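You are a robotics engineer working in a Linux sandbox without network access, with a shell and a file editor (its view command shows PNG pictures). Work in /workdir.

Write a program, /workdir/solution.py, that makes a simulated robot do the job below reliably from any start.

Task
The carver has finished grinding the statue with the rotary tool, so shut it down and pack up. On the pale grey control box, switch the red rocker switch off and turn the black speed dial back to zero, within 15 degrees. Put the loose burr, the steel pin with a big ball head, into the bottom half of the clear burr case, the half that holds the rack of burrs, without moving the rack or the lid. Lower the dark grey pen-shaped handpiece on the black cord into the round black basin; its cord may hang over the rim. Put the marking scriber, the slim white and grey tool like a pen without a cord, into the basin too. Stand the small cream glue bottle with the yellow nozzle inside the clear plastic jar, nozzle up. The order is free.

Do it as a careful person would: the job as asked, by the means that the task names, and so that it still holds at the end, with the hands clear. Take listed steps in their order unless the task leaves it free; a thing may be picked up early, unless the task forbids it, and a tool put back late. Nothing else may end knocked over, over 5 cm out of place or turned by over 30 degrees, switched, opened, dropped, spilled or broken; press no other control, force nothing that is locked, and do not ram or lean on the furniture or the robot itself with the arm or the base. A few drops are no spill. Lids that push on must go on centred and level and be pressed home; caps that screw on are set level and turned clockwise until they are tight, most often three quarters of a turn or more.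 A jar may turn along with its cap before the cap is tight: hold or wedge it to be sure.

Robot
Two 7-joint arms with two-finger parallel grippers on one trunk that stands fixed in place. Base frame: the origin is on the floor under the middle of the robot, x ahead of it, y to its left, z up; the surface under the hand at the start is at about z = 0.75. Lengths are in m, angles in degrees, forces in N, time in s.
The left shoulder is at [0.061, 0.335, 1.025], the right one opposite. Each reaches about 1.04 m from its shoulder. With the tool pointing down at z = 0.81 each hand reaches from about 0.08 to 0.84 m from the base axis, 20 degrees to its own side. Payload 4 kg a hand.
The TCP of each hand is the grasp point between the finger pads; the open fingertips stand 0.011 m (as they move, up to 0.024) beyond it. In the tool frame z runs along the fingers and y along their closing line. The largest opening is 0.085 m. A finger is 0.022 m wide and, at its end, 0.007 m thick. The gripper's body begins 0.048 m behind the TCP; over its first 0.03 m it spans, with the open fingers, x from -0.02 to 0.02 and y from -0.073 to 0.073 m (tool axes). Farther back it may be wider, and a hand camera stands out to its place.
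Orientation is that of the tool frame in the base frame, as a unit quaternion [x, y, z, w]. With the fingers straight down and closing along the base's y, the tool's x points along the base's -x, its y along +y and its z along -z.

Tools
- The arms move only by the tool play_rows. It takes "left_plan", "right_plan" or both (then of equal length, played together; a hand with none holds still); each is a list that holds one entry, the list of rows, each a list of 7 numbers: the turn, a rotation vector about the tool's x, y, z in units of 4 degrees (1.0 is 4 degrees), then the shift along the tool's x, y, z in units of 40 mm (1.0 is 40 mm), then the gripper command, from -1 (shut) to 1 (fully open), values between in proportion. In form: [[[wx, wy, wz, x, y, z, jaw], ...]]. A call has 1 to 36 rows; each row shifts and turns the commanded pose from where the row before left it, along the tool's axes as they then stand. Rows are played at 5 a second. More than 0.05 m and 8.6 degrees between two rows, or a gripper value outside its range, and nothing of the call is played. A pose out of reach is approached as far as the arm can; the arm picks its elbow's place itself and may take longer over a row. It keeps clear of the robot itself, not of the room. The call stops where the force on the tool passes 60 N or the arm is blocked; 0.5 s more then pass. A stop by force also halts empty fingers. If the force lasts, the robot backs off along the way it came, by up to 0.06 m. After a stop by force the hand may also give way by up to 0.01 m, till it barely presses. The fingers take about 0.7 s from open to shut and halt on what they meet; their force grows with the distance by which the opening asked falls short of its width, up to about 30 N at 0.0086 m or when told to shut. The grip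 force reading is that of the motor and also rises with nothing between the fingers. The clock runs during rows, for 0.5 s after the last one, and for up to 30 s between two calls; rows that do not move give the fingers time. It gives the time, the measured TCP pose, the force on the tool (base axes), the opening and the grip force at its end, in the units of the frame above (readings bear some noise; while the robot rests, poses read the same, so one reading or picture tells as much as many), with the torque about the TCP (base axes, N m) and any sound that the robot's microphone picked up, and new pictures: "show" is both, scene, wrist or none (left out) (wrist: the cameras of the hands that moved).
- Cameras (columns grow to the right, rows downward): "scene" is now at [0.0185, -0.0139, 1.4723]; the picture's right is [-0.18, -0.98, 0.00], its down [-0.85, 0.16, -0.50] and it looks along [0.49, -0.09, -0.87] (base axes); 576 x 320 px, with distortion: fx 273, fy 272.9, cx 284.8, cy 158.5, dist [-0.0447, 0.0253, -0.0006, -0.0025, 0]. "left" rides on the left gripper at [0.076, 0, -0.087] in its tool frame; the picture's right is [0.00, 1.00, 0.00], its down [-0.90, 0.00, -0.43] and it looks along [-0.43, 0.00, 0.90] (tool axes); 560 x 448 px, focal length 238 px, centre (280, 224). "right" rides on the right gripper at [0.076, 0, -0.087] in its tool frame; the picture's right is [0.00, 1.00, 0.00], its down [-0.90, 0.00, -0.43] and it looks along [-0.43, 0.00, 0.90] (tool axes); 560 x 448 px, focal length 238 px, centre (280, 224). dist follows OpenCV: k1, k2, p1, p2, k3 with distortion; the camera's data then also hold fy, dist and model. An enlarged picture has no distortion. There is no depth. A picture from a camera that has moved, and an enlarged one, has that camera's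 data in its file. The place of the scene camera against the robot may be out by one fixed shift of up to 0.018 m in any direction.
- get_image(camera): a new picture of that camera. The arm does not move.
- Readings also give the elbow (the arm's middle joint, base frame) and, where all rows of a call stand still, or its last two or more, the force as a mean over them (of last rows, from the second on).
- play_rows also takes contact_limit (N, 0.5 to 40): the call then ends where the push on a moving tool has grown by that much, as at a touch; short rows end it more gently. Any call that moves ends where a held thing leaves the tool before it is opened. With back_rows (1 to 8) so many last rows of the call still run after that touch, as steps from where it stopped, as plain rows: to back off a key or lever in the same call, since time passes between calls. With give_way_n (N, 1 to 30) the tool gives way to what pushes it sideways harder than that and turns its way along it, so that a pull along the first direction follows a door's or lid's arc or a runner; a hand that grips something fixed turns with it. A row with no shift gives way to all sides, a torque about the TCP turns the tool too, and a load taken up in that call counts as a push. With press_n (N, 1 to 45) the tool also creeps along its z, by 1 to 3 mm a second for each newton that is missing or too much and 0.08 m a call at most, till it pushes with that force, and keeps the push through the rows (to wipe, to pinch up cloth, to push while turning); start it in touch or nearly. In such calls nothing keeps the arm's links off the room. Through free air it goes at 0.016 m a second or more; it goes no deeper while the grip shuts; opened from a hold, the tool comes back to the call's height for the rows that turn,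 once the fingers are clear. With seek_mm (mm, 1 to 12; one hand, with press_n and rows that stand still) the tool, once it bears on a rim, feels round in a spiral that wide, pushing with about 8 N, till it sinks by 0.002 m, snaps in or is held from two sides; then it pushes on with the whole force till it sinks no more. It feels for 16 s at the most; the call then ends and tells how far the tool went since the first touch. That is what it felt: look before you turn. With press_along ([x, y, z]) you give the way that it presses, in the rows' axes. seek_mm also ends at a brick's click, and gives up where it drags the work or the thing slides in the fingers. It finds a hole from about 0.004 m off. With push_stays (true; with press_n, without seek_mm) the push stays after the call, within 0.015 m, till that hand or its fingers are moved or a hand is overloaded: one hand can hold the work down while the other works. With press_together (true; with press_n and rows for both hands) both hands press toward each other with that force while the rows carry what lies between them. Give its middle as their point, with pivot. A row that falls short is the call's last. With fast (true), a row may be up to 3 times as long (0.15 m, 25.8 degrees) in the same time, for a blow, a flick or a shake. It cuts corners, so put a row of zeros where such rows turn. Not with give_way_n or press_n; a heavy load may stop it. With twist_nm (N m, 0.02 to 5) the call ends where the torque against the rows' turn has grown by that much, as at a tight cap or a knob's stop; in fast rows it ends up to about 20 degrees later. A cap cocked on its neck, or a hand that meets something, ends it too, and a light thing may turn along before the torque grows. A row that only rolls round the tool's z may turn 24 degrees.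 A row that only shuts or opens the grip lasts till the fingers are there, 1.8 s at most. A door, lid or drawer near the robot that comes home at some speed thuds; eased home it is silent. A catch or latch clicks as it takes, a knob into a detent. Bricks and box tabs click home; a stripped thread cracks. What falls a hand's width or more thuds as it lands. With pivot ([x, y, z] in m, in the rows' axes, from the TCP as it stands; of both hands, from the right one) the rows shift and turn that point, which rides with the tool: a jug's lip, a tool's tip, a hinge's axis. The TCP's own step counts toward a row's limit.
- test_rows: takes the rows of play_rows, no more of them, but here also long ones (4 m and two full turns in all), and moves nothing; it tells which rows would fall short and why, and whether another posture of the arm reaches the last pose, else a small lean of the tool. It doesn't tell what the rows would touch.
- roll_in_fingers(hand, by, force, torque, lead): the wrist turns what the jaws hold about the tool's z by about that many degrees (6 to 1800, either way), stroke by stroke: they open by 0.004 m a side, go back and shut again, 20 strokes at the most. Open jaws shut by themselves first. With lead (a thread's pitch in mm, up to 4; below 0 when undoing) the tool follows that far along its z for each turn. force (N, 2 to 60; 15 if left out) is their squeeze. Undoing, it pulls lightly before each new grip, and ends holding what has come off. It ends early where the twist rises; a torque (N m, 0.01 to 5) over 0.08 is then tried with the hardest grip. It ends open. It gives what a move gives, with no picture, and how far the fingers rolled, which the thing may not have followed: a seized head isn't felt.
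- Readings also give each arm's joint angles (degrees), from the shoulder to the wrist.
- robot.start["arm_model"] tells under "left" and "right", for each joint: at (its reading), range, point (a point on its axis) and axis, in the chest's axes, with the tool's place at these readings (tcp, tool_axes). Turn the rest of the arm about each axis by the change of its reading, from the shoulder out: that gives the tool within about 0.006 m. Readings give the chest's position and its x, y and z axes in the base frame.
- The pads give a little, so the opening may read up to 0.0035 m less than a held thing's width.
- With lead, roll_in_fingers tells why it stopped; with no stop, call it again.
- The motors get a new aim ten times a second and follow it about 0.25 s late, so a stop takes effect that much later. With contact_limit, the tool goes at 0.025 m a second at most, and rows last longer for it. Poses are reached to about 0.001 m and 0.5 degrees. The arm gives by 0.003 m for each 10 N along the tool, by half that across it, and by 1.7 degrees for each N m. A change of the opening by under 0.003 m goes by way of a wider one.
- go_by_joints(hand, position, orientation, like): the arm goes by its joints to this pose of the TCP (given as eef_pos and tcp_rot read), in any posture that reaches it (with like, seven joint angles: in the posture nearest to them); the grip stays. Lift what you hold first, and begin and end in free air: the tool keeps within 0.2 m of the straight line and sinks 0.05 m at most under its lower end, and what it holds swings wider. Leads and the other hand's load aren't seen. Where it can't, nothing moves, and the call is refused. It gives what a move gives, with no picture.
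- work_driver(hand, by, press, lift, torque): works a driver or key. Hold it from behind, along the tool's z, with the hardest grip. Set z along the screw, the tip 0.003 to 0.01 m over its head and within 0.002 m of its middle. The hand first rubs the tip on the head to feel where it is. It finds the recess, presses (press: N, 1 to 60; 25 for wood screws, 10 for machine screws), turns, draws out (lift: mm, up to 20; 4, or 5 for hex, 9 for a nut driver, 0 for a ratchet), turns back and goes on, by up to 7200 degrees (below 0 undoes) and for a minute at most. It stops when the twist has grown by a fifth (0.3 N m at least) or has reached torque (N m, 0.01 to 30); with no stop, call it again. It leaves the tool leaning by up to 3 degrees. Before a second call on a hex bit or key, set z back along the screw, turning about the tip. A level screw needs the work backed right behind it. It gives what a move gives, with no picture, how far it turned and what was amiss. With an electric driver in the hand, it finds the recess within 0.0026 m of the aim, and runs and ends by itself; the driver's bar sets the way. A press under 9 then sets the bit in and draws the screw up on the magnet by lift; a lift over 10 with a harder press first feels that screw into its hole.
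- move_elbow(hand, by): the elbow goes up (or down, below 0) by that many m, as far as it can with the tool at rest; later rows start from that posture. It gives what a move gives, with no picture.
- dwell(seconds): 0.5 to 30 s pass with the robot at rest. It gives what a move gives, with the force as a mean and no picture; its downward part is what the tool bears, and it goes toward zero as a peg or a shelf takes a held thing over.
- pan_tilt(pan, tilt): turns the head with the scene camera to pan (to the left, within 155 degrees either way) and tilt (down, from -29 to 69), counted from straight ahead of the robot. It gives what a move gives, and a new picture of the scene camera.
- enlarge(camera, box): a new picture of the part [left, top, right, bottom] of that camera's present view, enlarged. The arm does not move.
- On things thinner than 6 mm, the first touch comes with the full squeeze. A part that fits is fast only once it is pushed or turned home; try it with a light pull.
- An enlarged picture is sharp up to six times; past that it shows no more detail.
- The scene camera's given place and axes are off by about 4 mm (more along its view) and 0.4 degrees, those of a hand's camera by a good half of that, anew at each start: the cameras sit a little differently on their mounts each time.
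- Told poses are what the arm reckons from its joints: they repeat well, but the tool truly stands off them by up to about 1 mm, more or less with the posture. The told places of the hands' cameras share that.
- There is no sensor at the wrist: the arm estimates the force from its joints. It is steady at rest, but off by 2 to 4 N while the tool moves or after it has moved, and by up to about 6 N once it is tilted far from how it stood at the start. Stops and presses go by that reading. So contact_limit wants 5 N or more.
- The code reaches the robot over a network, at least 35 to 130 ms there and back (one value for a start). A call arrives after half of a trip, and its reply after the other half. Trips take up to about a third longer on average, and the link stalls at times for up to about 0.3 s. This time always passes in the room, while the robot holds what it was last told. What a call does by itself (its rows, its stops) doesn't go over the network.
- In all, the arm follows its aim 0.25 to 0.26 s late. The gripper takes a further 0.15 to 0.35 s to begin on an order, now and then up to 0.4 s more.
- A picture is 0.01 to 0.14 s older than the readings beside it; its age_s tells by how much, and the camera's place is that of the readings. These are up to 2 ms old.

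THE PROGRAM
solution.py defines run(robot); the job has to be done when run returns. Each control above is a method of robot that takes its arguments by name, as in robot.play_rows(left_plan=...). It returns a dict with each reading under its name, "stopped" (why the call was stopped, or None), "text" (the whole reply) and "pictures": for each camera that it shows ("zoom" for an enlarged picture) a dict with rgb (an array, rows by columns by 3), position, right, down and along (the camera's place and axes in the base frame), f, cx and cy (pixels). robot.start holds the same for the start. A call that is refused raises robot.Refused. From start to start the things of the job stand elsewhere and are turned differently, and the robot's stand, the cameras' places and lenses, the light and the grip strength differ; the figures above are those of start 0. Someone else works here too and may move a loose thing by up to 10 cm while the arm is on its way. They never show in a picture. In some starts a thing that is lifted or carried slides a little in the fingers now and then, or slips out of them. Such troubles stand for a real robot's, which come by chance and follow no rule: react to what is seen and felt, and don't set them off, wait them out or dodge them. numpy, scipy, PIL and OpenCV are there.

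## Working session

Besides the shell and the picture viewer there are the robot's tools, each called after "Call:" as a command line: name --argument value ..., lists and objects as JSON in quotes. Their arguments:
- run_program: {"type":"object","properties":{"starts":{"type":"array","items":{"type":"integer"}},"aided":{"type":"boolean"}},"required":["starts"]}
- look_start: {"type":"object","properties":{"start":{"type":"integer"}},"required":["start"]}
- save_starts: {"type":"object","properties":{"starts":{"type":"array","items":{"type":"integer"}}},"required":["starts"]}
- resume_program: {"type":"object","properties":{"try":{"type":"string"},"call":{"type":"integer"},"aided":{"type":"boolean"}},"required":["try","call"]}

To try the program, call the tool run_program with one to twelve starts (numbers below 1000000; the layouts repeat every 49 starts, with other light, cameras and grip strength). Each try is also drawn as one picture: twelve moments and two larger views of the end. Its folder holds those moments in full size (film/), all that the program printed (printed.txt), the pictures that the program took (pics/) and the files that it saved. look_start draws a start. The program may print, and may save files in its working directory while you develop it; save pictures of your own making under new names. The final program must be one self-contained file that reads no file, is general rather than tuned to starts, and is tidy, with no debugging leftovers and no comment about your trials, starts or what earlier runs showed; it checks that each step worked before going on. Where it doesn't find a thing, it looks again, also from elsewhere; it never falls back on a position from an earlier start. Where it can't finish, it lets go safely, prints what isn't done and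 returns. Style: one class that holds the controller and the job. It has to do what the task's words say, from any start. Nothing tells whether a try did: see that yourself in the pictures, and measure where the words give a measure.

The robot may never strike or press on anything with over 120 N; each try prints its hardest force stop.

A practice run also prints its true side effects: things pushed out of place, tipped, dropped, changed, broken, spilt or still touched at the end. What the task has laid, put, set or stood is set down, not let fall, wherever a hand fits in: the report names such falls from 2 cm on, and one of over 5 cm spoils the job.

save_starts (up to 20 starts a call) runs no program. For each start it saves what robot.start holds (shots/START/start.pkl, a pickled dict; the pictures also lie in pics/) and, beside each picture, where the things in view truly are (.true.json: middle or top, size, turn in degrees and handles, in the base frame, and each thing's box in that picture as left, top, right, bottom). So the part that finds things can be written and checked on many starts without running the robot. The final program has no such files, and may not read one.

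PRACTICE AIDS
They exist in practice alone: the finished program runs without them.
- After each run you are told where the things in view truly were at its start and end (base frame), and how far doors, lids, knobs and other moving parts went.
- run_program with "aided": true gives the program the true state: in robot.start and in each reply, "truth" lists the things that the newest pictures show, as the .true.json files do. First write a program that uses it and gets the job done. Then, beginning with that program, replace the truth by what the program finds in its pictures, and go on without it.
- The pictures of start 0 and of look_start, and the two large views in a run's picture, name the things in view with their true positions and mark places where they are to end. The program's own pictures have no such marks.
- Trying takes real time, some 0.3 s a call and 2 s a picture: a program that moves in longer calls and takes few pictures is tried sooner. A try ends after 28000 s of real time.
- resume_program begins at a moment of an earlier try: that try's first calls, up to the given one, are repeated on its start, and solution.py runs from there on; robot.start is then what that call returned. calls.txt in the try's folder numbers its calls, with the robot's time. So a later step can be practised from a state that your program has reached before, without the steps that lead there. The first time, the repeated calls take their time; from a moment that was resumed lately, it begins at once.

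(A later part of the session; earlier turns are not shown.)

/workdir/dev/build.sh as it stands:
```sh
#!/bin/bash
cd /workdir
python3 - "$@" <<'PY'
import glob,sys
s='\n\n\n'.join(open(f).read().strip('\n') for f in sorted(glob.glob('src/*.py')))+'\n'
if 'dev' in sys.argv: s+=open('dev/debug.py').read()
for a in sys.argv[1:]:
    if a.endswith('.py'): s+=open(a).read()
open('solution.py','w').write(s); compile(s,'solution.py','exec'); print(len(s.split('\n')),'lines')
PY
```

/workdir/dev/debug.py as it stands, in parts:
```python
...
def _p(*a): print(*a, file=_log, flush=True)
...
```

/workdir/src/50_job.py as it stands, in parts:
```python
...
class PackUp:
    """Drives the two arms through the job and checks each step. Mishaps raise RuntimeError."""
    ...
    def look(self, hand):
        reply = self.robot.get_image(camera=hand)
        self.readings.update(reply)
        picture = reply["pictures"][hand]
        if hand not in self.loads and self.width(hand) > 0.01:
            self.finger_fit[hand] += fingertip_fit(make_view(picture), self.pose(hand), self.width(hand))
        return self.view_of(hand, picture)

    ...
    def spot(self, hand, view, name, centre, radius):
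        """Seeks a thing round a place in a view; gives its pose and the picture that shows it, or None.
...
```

```bash
cd /workdir/runs/016_start117; cut -c1-200 log.txt | grep -v 'get_image\|enlarge' | awk '/is_stowed burr/{f=1} f' | head -150
```

```text
>is_stowed burr [158s]
>look_down_on right case [158s]
  #58 t=98.8 r17 [0.2582, -0.2754, 0.9315] y-120 l10 F[-0.6, 0.5, -1.0] w0.0599 g0.2 q[-44, -14, -58, 137, -5, 46, 50] 
  SPOT case #60 [0.97 0.56 0.65 0.52 0.72 0.97 z0.93] at [0.3056, -0.2603, 0.75] h20 cal [-0.4, -2.0, 0.0]
  LITTER 0.00
<is_stowed False
>stow burr [167s]
>pick burr [167s]
>hover_over burr [167s]
  PLAN right 0.066 0.4
  #61 t=106.1 r25 [0.4332, -0.3936, 0.8902] y92 l0 F[-0.4, -0.2, 0.8] w0.0659 g0.0 q[-144, -44, -101, 111, -47, 68, -27] 
  SPOT burr #63 [0.98 0.57 0.43 0.47 0.98 z0.99] at [0.4364, -0.391, 0.75] h2 cal [-0.4, -2.0, 0.0]
  #64 t=107.8 r2 [0.4366, -0.3904, 0.8605] y92 l0 F[-1.0, -0.4, -0.5] w0.0659 g0.0 q[-145, -46, -105, 113, -51, 64, -26] 
  #65 t=111.7 r11 [0.4369, -0.3912, 0.7825] y92 l0 F[1.1, -1.2, -0.1] w0.0659 g0.1 q[-150, -53, -114, 117, -62, 56, -18] 
  #66 t=113.9 r8 [0.4372, -0.3911, 0.7673] y92 l0 F[-0.4, -1.5, 0.8] w0.0659 g0.7 q[-151, -55, -115, 118, -65, 54, -16] stopped in row 8 (right hand): the force on the tool changed by as much as was a
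  #67 t=115.0 r2 [0.4373, -0.391, 0.7672] y92 l0 F[-0.4, -0.4, -0.2] w0.0659 g0.1 q[-151, -55, -115, 117, -65, 55, -16] stopped in row 2 (right hand): the force on the tool changed by as much as was a
  #68 t=115.9 r2 [0.4373, -0.3909, 0.7693] y92 l0 F[-1.0, -0.6, -1.1] w0.0659 g0.1 q[-151, -55, -115, 117, -64, 55, -16] 
  #69 t=117.8 r2 [0.4378, -0.3911, 0.7707] y92 l0 F[-1.4, -0.4, 1.9] w0.0521 g28.1 q[-151, -54, -115, 117, -64, 55, -16] 
  #70 t=119.2 r4 [0.438, -0.3911, 0.7916] y92 l0 F[-1.0, -2.1, 0.0] w0.0521 g27.8 q[-150, -52, -112, 116, -61, 57, -18] 
<pick right
  NUDGE case belief by [-0.006 -0.053  0.   ]
>set_down right [192s]
>skim_into_case right [192s]
  #71 t=126.7 r33 [0.3527, -0.23, 0.7983] y-55 l14 F[-1.1, 0.3, 0.9] w0.0521 g27.9 q[-133, -34, -151, 123, -6, 34, 109] 
  SPOT case #72 [0.35 0.32] NONE cal [-0.4, -2.0, 0.0]
>look_down_on right case -55.350390956508335 [210s]
  #73 t=129.7 r11 [0.3114, -0.358, 0.9121] y-75 l0 F[0.6, -1.7, 1.1] w0.0521 g27.8 q[-148, -7, -133, 130, -7, 46, 124] 
  SPOT case #75 [0.87 0.68 0.66 0.58 0.64 0.23 z0.85] at [0.2931, -0.251, 0.75] h31 cal [-0.4, -2.0, 0.0]
  #76 t=132.9 r7 [0.3028, -0.2889, 0.9713] y-75 l0 F[-0.9, -0.6, -1.3] w0.0521 g27.7 q[-133, 2, -138, 123, 2, 59, 98] 
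  SPOT case #78 [0.92 0.69 0.59 0.54 0.52 0.92 z0.94] at [0.2932, -0.2497, 0.75] h31 cal [-0.4, -2.0, 0.0]
  #79 t=138.3 r14 [0.2815, -0.2291, 0.8582] y-59 l25 F[0.5, -1.4, -1.2] w0.0521 g27.6 q[-91, -25, -129, 136, 11, 32, 72] 
  #80 t=143.1 r21 [0.2819, -0.2293, 0.7784] y-59 l25 F[-0.6, 0.8, 0.5] w0.0521 g27.5 q[-102, -39, -141, 140, 3, 13, 74] 
<skim_into_case 0.0010431513354929277
  #81 t=144.5 r2 [0.2819, -0.2293, 0.7784] y-59 l25 F[-0.8, 0.8, 0.8] w0.0581 g0.0 q[-102, -39, -141, 140, 3, 13, 74] 
  #82 t=147.1 r10 [0.2772, -0.2219, 0.8756] y-59 l25 F[-1.7, -1.5, -1.0] w0.0581 g0.0 q[-87, -22, -126, 134, 11, 37, 70] 
>is_stowed burr [248s]
>look_down_on right case [248s]
  #83 t=149.8 r11 [0.2587, -0.2691, 0.9302] y-105 l10 F[-2.6, 1.9, 1.3] w0.0599 g0.1 q[-81, 11, -117, 136, 26, 50, 22] 
  SPOT case #85 [0.94 0.72 0.65 0.56 0.58 0.94 z0.93] at [0.2937, -0.2509, 0.75] h31 cal [-0.4, -2.0, 0.0]
  LITTER 1.52
  SPOT burr #85 [z0.88 z0.64 z0.58 z0.52 z0.39 z0.88 z0.88] at [0.2875, -0.2324, 0.754] h-153 cal [-0.4, -2.0, 0.0]
<is_stowed True
>is_stowed scriber [256s]
>look_down_on left basin [256s]
  #86 t=155.2 r14 [0.3586, -0.5605, 1.0713] y180 l0 F[-0.4, -1.3, 0.1] w0.0599 g0.1 q[-91, 28, -82, 90, 28, 86, 8] 
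  #87 go_by_joints {'hand': 'right', 'position': [0.36, -0.56, 1.07], 'orientation': [1, 0, 0, 0], ' [-36.8, 9.7, 1.0, 91.3, -0.2, 79.3, 37.7]
  #88 t=163.8 l16 [0.3466, -0.0007, 0.9376] y165 l0 F[-0.2, 1.0, 0.2] w0.0605 g0.0 q[35, 25, -20, 97, 10, 59, -43] 
  SPOT basin #89 [0.82 0.82 0.72 0.44 0.39 0.82 0.82] at [0.3904, -0.0109, 0.75] h0 cal [-2.4, -0.8, 0.0]
  LITTER 0.03
<is_stowed False
>stow scriber [271s]
>pick scriber [271s]
>hover_over scriber [271s]
  PLAN left 0.045 0.1
  #90 t=167.6 l13 [0.5609, 0.1811, 0.8945] y98 l0 F[0.1, 0.5, 0.4] w0.0451 g0.0 q[-1, 41, -30, 83, 22, 63, 48] 
  SPOT scriber #92 [0.91 0.40 0.45 0.37 0.36 0.91 z0.92] at [0.5566, 0.2127, 0.75] h98 cal [-2.0, -1.6, 0.0]
  NUDGE scriber belief by [ 0.035 -0.002  0.   ]
  #93 t=170.1 l7 [0.5843, 0.1803, 0.8651] y78 l0 F[-1.1, 0.5, 1.7] w0.0451 g0.0 q[-3, 46, -35, 80, 28, 62, 65] 
  #94 t=173.9 l11 [0.5858, 0.1794, 0.789] y78 l1 F[-2.0, 1.3, 5.1] w0.0456 g0.6 q[-2, 53, -32, 82, 31, 54, 63] 
  #95 t=175.0 l6 [0.5861, 0.1793, 0.7893] y78 l0 F[-1.8, 0.8, 2.2] w0.0456 g0.2 q[-1, 53, -32, 83, 31, 54, 63] stopped in row 3 (left hand): the force on the tool changed by as much as was asked; the 
  #96 t=176.2 l6 [0.5866, 0.1795, 0.7893] y78 l0 F[-1.6, 0.9, 2.3] w0.0451 g0.1 q[-1, 53, -32, 83, 31, 53, 63] stopped in row 3 (left hand): the force on the tool changed by as much as was asked; the 
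!pick RuntimeError something is in the way of taking the scriber
!stow RuntimeError something is in the way of taking the scriber
>recover [287s]
  #97 t=179.0 l11 [0.5854, 0.1792, 0.9275] y78 l0 F[-0.6, 0.2, 0.1] w0.0451 g0.0 q[-3, 42, -36, 74, 25, 71, 68] 
>is_stowed scriber [291s]
>look_down_on left basin [291s]
  #98 t=183.1 l16 [0.3492, -0.0004, 0.9357] y165 l0 F[0.3, 0.4, 0.4] w0.0605 g0.0 q[36, 25, -17, 97, 9, 59, -42] 
  SPOT basin #99 [0.80 0.66 0.41 0.51 0.43 0.80 0.80] at [0.3904, -0.0105, 0.75] h0 cal [-2.0, -1.6, 0.0]
  LITTER 0.07
<is_stowed False
>stow scriber [298s]
>pick scriber [298s]
>hover_over scriber [298s]
  PLAN left 0.045 0.2
  #100 t=187.7 l17 [0.5857, 0.1792, 0.8939] y-102 l0 F[-1.8, 0.5, 1.1] w0.0451 g0.1 q[20, 40, 8, 78, -6, 63, -89] 
  SPOT scriber #102 [0.89 0.43 0.42 0.33 0.33 0.14 z0.93] at [0.5567, 0.2131, 0.75] h98 cal [-2.0, -1.6, 0.0]
  PLAN left 0.045 0.3
  #103 t=190.0 l6 [0.5609, 0.1818, 0.8953] y-82 l0 F[0.3, 0.4, 1.1] w0.0451 g0.0 q[24, 37, 13, 84, -9, 60, -107] 
  SPOT scriber #105 [0.93 0.51 0.47 0.44 0.36 0.93 z0.92] at [0.5561, 0.2119, 0.75] h98 cal [-2.8, -1.2, 1.5]
  #106 t=191.5 l2 [0.5602, 0.1801, 0.8645] y-82 l0 F[-0.3, 0.9, 0.8] w0.0451 g0.1 q[24, 39, 13, 86, -9, 56, -107] 
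  #107 t=195.3 l11 [0.5605, 0.1804, 0.7865] y-82 l0 F[-0.6, -0.1, 0.5] w0.0451 g0.2 q[23, 46, 11, 90, -12, 45, -105] 
  #108 t=196.9 l5 [0.56, 0.1803, 0.775] y-82 l0 F[-0.8, 0.2, 1.8] w0.0451 g0.0 q[23, 47, 11, 90, -12, 44, -105] 
  #109 t=198.5 l2 [0.5605, 0.1803, 0.7744] y-82 l0 F[-0.1, 0.8, 1.7] w0.0175 g27.8 q[23, 47, 11, 90, -12, 44, -105] 
  #110 t=199.8 l4 [0.5603, 0.1805, 0.7968] y-82 l0 F[0.0, 0.0, 0.3] w0.0175 g28.1 q[24, 45, 12, 90, -12, 47, -105] 
<pick left
>set_down left [322s]
>look_down_on left basin 131.71071001978547 [322s]
  #111 t=205.8 l27 [0.3602, 0.0201, 0.9372] y135 l0 F[0.5, 1.3, 0.5] w0.0175 g27.6 q[27, 26, -27, 98, 13, 60, -13] 
  SPOT basin #112 [0.76 0.63 0.60 0.76 0.76] at [0.3902, -0.01, 0.75] h0 cal [-2.8, -1.2, 1.5]
>lower left [333s]
  #113 t=207.7 l6 [0.3918, 0.0334, 0.8864] y131 l0 F[-1.2, 0.9, 0.5] w0.0175 g27.7 q[24, 32, -26, 100, 16, 53, -8] 
  #114 t=211.9 l13 [0.3913, 0.0333, 0.7981] y131 l0 F[0.3, -0.3, 2.0] w0.0175 g27.4 q[28, 40, -21, 105, 21, 39, -13] 
  #115 t=214.1 l13 [0.3911, 0.0335, 0.7811] y132 l0 F[-0.9, 0.6, 2.3] w0.0175 g28.1 q[28, 42, -20, 106, 22, 37, -13] stopped in row 8 (left hand): the force on the tool changed by as much as was asked
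  #116 t=215.1 l7 [0.3912, 0.0333, 0.7811] y132 l0 F[-1.8, 0.0, 1.7] w0.0175 g27.9 q[28, 42, -20, 106, 22, 36, -13] stopped in row 2 (left hand): the force on the tool changed by as much as was asked;
<lower 0.002700006364983132
  #117 t=216.4 l2 [0.3912, 0.0334, 0.781] y132 l0 F[-1.7, 0.0, 1.1] w0.0305 g0.0 q[28, 42, -20, 106, 22, 36, -13] 
  #118 t=219.0 l10 [0.3916, 0.0335, 0.8775] y132 l0 F[-1.5, -0.8, 0.0] w0.0305 g0.1 q[25, 32, -25, 101, 16, 51, -8] 
>is_stowed scriber [352s]
>look_down_on left basin [352s]
  #119 t=221.4 l9 [0.3495, 0.0007, 0.9374] y165 l0 F[0.1, -0.3, 0.6] w0.0605 g0.0 q[36, 25, -18, 97, 9, 60, -42] 
  SPOT basin #120 [0.81 0.41 0.65 0.42 0.50 0.81 0.81] at [0.3899, -0.01, 0.75] h0 cal [-2.8, -1.2, 1.5]
  LITTER 14.99
<is_stowed True
>is_stowed handpiece [357s]
>look_down_on left basin [357s]
  #121 t=222.5 l2 [0.3484, 0.0007, 0.9369] y165 l0 F[-1.2, 0.5, 1.2] w0.0605 g0.0 q[36, 25, -18, 97, 9, 59, -42] 
  SPOT basin #122 [0.82 0.41 0.64 0.42 0.50 0.82 0.82] at [0.3904, -0.0097, 0.75] h0 cal [-2.8, -1.2, 1.5]
  LITTER 15.02
<is_stowed False
>stow handpiece [360s]
>pick handpiece [360s]
>hover_over handpiece [360s]
  PLAN left 0.055 1.0
  #123 t=228.1 l22 [0.6758, 0.1945, 0.8937] y36 l12 F[-0.6, 1.2, 1.7] w0.0556 g0.1 q[-1, 51, -38, 67, 43, 68, 104] 
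  SPOT handpiece #124 [0.48 0.37 0.37 0.30 0.32 0.48] NONE cal [-2.8, -1.6, 0.0]
>look_down_on left handpiece 35.8938967046054 [369s]
  #125 t=230.9 l9 [0.7368, 0.2754, 0.9249] y75 l0 F[-1.2, -1.1, 1.5] w0.0556 g0.0 q[-2, 63, -34, 29, 30, 92, 92] 
  SPOT handpiece #127 [0.80 0.53 0.42 0.51 0.45 0.80 z0.80] at [0.7268, 0.2297, 0.75] h36 cal [-2.8, -1.6, 0.0]
  NUDGE handpiece belief by [0.038 0.066 0.   ]
  #128 t=233.8 l9 [0.7254, 0.2555, 0.8642] y46 l12 F[-0.3, 1.7, 1.8] w0.0556 g0.0 q[-2, 58, -34, 56, 42, 71, 103] 
  #129 t=237.6 l11 [0.7396, 0.2665, 0.7906] y46 l12 F[-0.8, 0.6, 4.9] w0.0559 g0.8 q[-3, 64, -32, 56, 44, 64, 102] 
  #130 t=239.1 l6 [0.7415, 0.2665, 0.7874] y46 l12 F[-1.2, 0.7, 1.6] w0.0556 g0.0 q[-3, 64, -32, 57, 44, 62, 102] stopped in row 4 (left hand): the force on the tool changed by as much as was asked; t
  #131 t=240.7 l5 [0.7397, 0.2688, 0.7759] y46 l12 F[-2.3, 1.4, 2.7] w0.0556 g0.2 q[-3, 65, -32, 57, 45, 62, 102] 
  #132 t=242.2 l2 [0.7397, 0.2691, 0.7778] y46 l12 F[1.5, 1.5, 3.7] w0.0224 g27.8 q[-3, 65, -32, 57, 44, 62, 102] 
  #133 t=243.7 l4 [0.7391, 0.2687, 0.7977] y46 l12 F[-1.5, 1.1, -0.8] w0.0224 g27.4 q[-3, 63, -32, 56, 44, 64, 103] 
<pick left
>set_down left [397s]
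>look_down_on left basin 131.64184931873027 [397s]
  #134 t=249.4 l26 [0.3604, 0.0221, 0.9391] y135 l0 F[1.4, 0.5, -1.8] w0.0219 g28.3 q[28, 25, -25, 98, 12, 60, -12] 
  SPOT basin #135 [0.69 0.66 0.40 0.38 0.31 0.23 0.69] at [0.3144, -0.0319, 0.75] h0 cal [-2.8, -1.6, 0.0]
  #136 t=251.5 l7 [0.288, -0.0061, 0.9959] y135 l0 F[-0.2, -0.6, -1.9] w0.0213 g27.7 q[35, 18, -28, 96, 9, 67, -20] 
  SPOT basin #138 [0.79 0.44 0.43 0.40 z0.76] at [0.2971, -0.0345, 0.75] h0 cal [-2.8, -1.6, 0.0]
>lower left [427s]
  #139 t=253.8 l8 [0.3242, -0.0509, 0.9101] y150 l2 F[-3.8, 1.6, 5.8] w0.0208 g28.0 q[40, 32, -22, 93, 11, 60, -36] 
  #140 t=255.2 l13 [0.3218, -0.0511, 0.9045] y150 l2 F[-3.9, 1.2, 5.5] w0.0208 g27.8 q[41, 32, -21, 93, 12, 59, -36] stopped in row 3 (left hand): the force on the tool changed by as much as was asked
  #141 t=256.3 l12 [0.322, -0.0505, 0.9033] y150 l2 F[-4.1, 0.9, 3.6] w0.0208 g27.8 q[41, 32, -21, 93, 12, 59, -36] stopped in row 2 (left hand): the force on the tool changed by as much as was asked;
  #142 t=257.6 l36 [0.3225, -0.0499, 0.9018] y150 l2 F[-2.7, 1.6, 3.6] w0.0208 g27.7 q[41, 32, -21, 93, 12, 59, -36] stopped in row 4 (left hand): the force on the tool changed by as much as was asked
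  #143 t=258.8 l36 [0.3233, -0.0501, 0.9014] y150 l2 F[-4.0, 2.1, 3.1] w0.0208 g28.0 q[41, 32, -21, 93, 12, 58, -36] stopped in row 3 (left hand): the force on the tool changed by as much as was asked
<lower 0.10072312561463725
  #144 t=260.2 l4 [0.3241, -0.0496, 0.9207] y150 l2 F[-2.6, 0.9, 0.2] w0.0205 g28.0 q[40, 31, -21, 92, 11, 62, -35] 
>look_down_on left basin 150.4616012838955 [459s]
  #145 t=262.1 l7 [0.2596, -0.0136, 0.9364] y150 l0 F[-0.2, -0.2, -0.8] w0.0205 g27.7 q[42, 21, -23, 104, 10, 57, -39] 
  SPOT basin #146 [0.71 0.70 0.43 0.40 0.71 0.71] at [0.2997, -0.0415, 0.75] h0 cal [-2.8, -1.6, 0.0]
>lower left [466s]
  #147 t=264.2 l7 [0.3274, -0.0565, 0.909] y151 l1 F[-0.6, 1.9, 1.7] w0.0205 g27.9 q[42, 32, -20, 92, 12, 60, -36] 
  #148 t=265.4 l13 [0.3264, -0.0566, 0.9077] y151 l1 F[-3.2, 1.3, 2.5] w0.0205 g28.0 q[42, 32, -20, 92, 12, 59, -37] stopped in row 2 (left hand): the force on the tool changed by as much as was asked
  #149 t=266.5 l12 [0.3262, -0.0564, 0.9073] y151 l1 F[-2.3, 2.4, 4.0] w0.0205 g27.6 q[42, 32, -20, 92, 12, 59, -37] stopped in row 2 (left hand): the force on the tool changed by as much as was asked
  #150 t=267.6 l36 [0.3262, -0.0562, 0.9069] y151 l1 F[-2.3, 1.3, 2.8] w0.0205 g27.8 q[42, 32, -20, 92, 12, 59, -37] stopped in row 3 (left hand): the force on the tool changed by as much as was asked
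  #151 t=268.8 l36 [0.3261, -0.056, 0.9069] y151 l1 F[-1.6, 1.6, 2.7] w0.0205 g28.3 q[42, 32, -20, 92, 12, 59, -37] stopped in row 3 (left hand): the force on the tool changed by as much as was asked;
```

View /workdir/runs/016_start117/film.png

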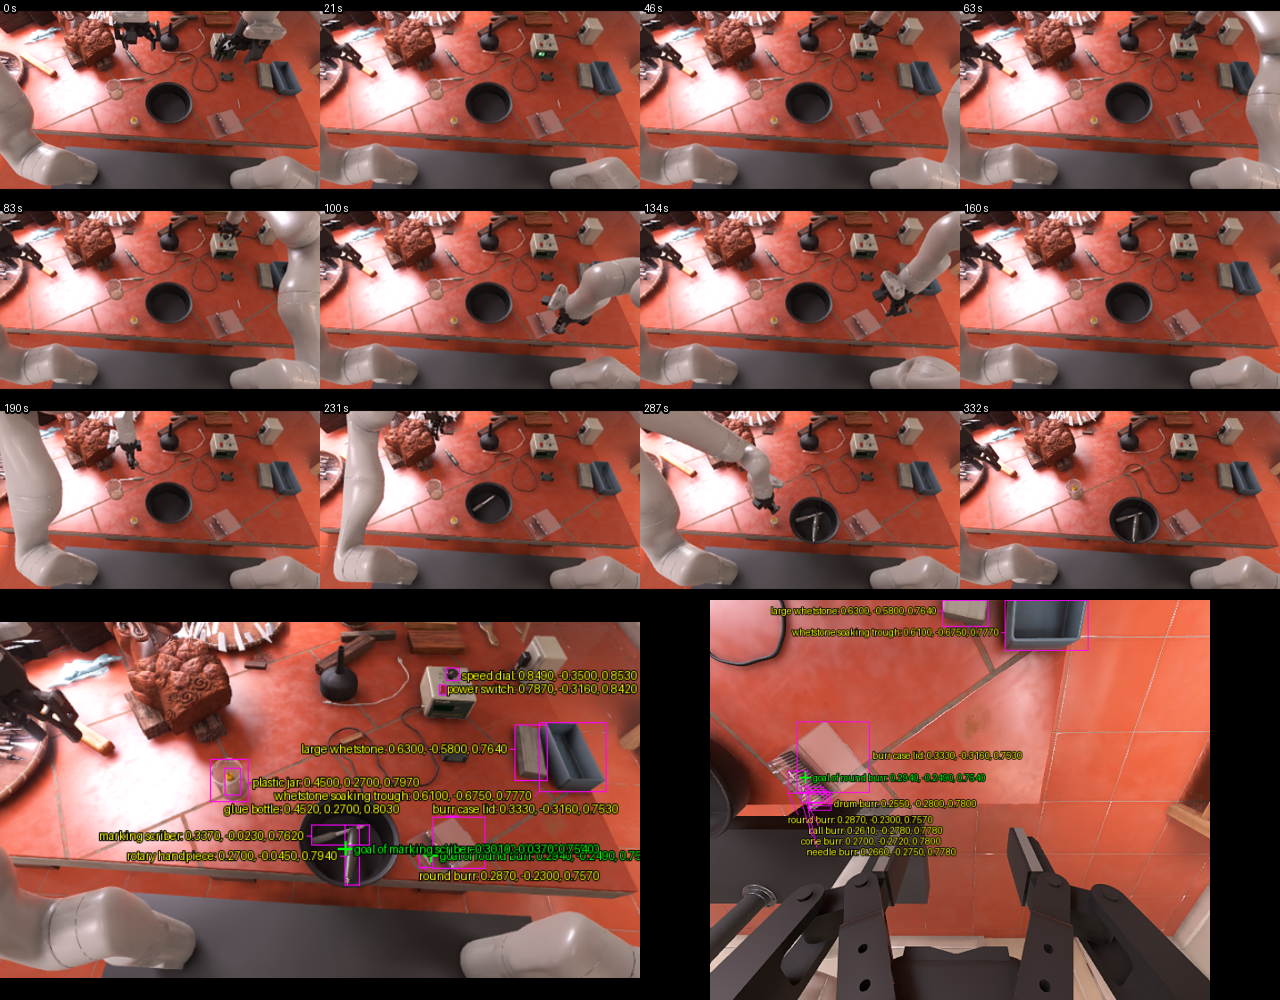

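```bash
cd /workdir; cut -c1-150 runs/016_start116/log.txt | grep -v 'get_image\|enlarge' | awk '/stow scriber/{f=1} f' | head -24; cat > dev/lowlook.py <<'E'


# ---- DEV ONLY: extra looks on the way down to a grasp, and after the lift
def _low_harness():
    old_hover, old_feel, old_pick = PackUp.hover_over, PackUp.feel_toward, PackUp.pick
    def hover(s, name):
        r = old_hover(s, name); s.low = name; return r
    def feel(s, hand, goal, step, limit=6):
        name = getattr(s, 'low', None)
        if not name: return old_feel(s, hand, goal, step, limit)
        s.low = None
        old_feel(s, hand, (goal[0] - 0.033 * goal[1][:, 2], goal[1]), step, limit)
        _p('  LOW45'); s.spot(hand, s.look(hand), name, s.places[name][0], 0.004); _seen[-1]['tag'] = 'low45'
        r = old_feel(s, hand, goal, step, limit)
        _p('  LOW12'); s.spot(hand, s.look(hand), name, s.places[name][0], 0.004); _seen[-1]['tag'] = 'low12'
        s.hints.clear()
        return r
    PackUp.hover_over, PackUp.feel_toward = hover, feel
_low_harness()
E
dev/build.sh dev dev/lowlook.py
```

```text
>stow scriber [244s]
>pick scriber [244s]
>hover_over scriber [244s]
  PLAN left 0.045 0.2
  #91 t=150.2 l13 [0.5645, 0.2276, 0.8957] y98 l0 F[0.6, 0.7, 1.2] w0.0452 g0.1 q[-10, 41, -38, 84, 27, 63, 49] 
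  SPOT scriber #93 [0.92 0.41 0.39 0.43 0.37 0.92 z0.96] at [0.5563, 0.2626, 0.75] h98 cal [-0.8, -0.4, 4.5]
  NUDGE scriber belief by [0.004 0.036 0.   ]
  #94 t=152.4 l6 [0.5718, 0.2676, 0.8654] y111 l0 F[0.0, 0.0, 1.5] w0.0452 g0.1 q[-13, 43, -34, 86, 27, 59, 40] 
  #95 t=156.3 l11 [0.5718, 0.2688, 0.7861] y111 l0 F[-1.2, -0.4, 1.7] w0.0452 g0.0 q[-11, 50, -31, 90, 31, 49, 38] 
  #96 t=157.9 l5 [0.5722, 0.2683, 0.7749] y112 l0 F[-1.0, 0.4, 0.2] w0.0452 g0.0 q[-10, 51, -30, 90, 31, 48, 37] 
  #97 t=159.4 l2 [0.5722, 0.2684, 0.7751] y112 l0 F[-1.0, 0.6, 0.0] w0.0088 g25.9 q[-10, 51, -30, 90, 31, 48, 37] 
  #98 t=160.8 l4 [0.572, 0.2683, 0.7971] y112 l0 F[0.5, 1.3, -2.1] w0.0088 g25.8 q[-11, 49, -31, 90, 30, 50, 38] 
<pick left
>set_down left [265s]
>look_down_on left basin 132.02230705149344 [265s]
  #99 t=164.9 l18 [0.3619, 0.0678, 0.9365] y135 l0 F[-0.2, 1.8, 0.3] w0.0088 g25.2 q[16, 23, -34, 104, 15, 58, -11] 
  SPOT basin #100 [0.71 0.48 0.40 0.71 0.71] at [0.3918, 0.0387, 0.75] h0 cal [-0.8, -0.4, 4.5]
>lower left [274s]
  #101 t=166.9 l7 [0.391, -0.0056, 0.8867] y132 l0 F[0.4, 1.5, 0.2] w0.0088 g25.5 q[24, 36, -33, 94, 22, 56, -16] 
  #102 t=170.0 l12 [0.3911, -0.0053, 0.8346] y132 l0 F[1.2, -0.8, -2.1] w0.0088 g25.6 q[27, 40, -29, 98, 25, 49, -19] stopped in row 8 (left hand): th
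  #103 t=171.4 l6 [0.3914, -0.0042, 0.8261] y132 l0 F[0.9, 1.8, -0.2] w0.0088 g25.8 q[27, 41, -29, 98, 25, 48, -19] stopped in row 3 (left hand): the 
  #104 t=172.7 l5 [0.3908, -0.0049, 0.8184] y132 l0 F[0.1, 0.8, -1.4] w0.0088 g25.6 q[27, 42, -28, 98, 25, 47, -19] stopped in row 3 (left hand): the 
  #105 t=174.1 l4 [0.3925, -0.0073, 0.8091] y132 l1 F[-0.2, -0.7, 0.5] w0.0088 g26.1 q[28, 42, -28, 99, 26, 45, -20] stopped in row 4 (left hand): the
  #106 t=175.5 l17 [0.3927, -0.0062, 0.8044] y132 l1 F[1.6, -0.1, 1.7] w0.0088 g26.3 q[28, 42, -27, 100, 26, 43, -20] stopped in row 4 (left hand): th
1354 lines
```

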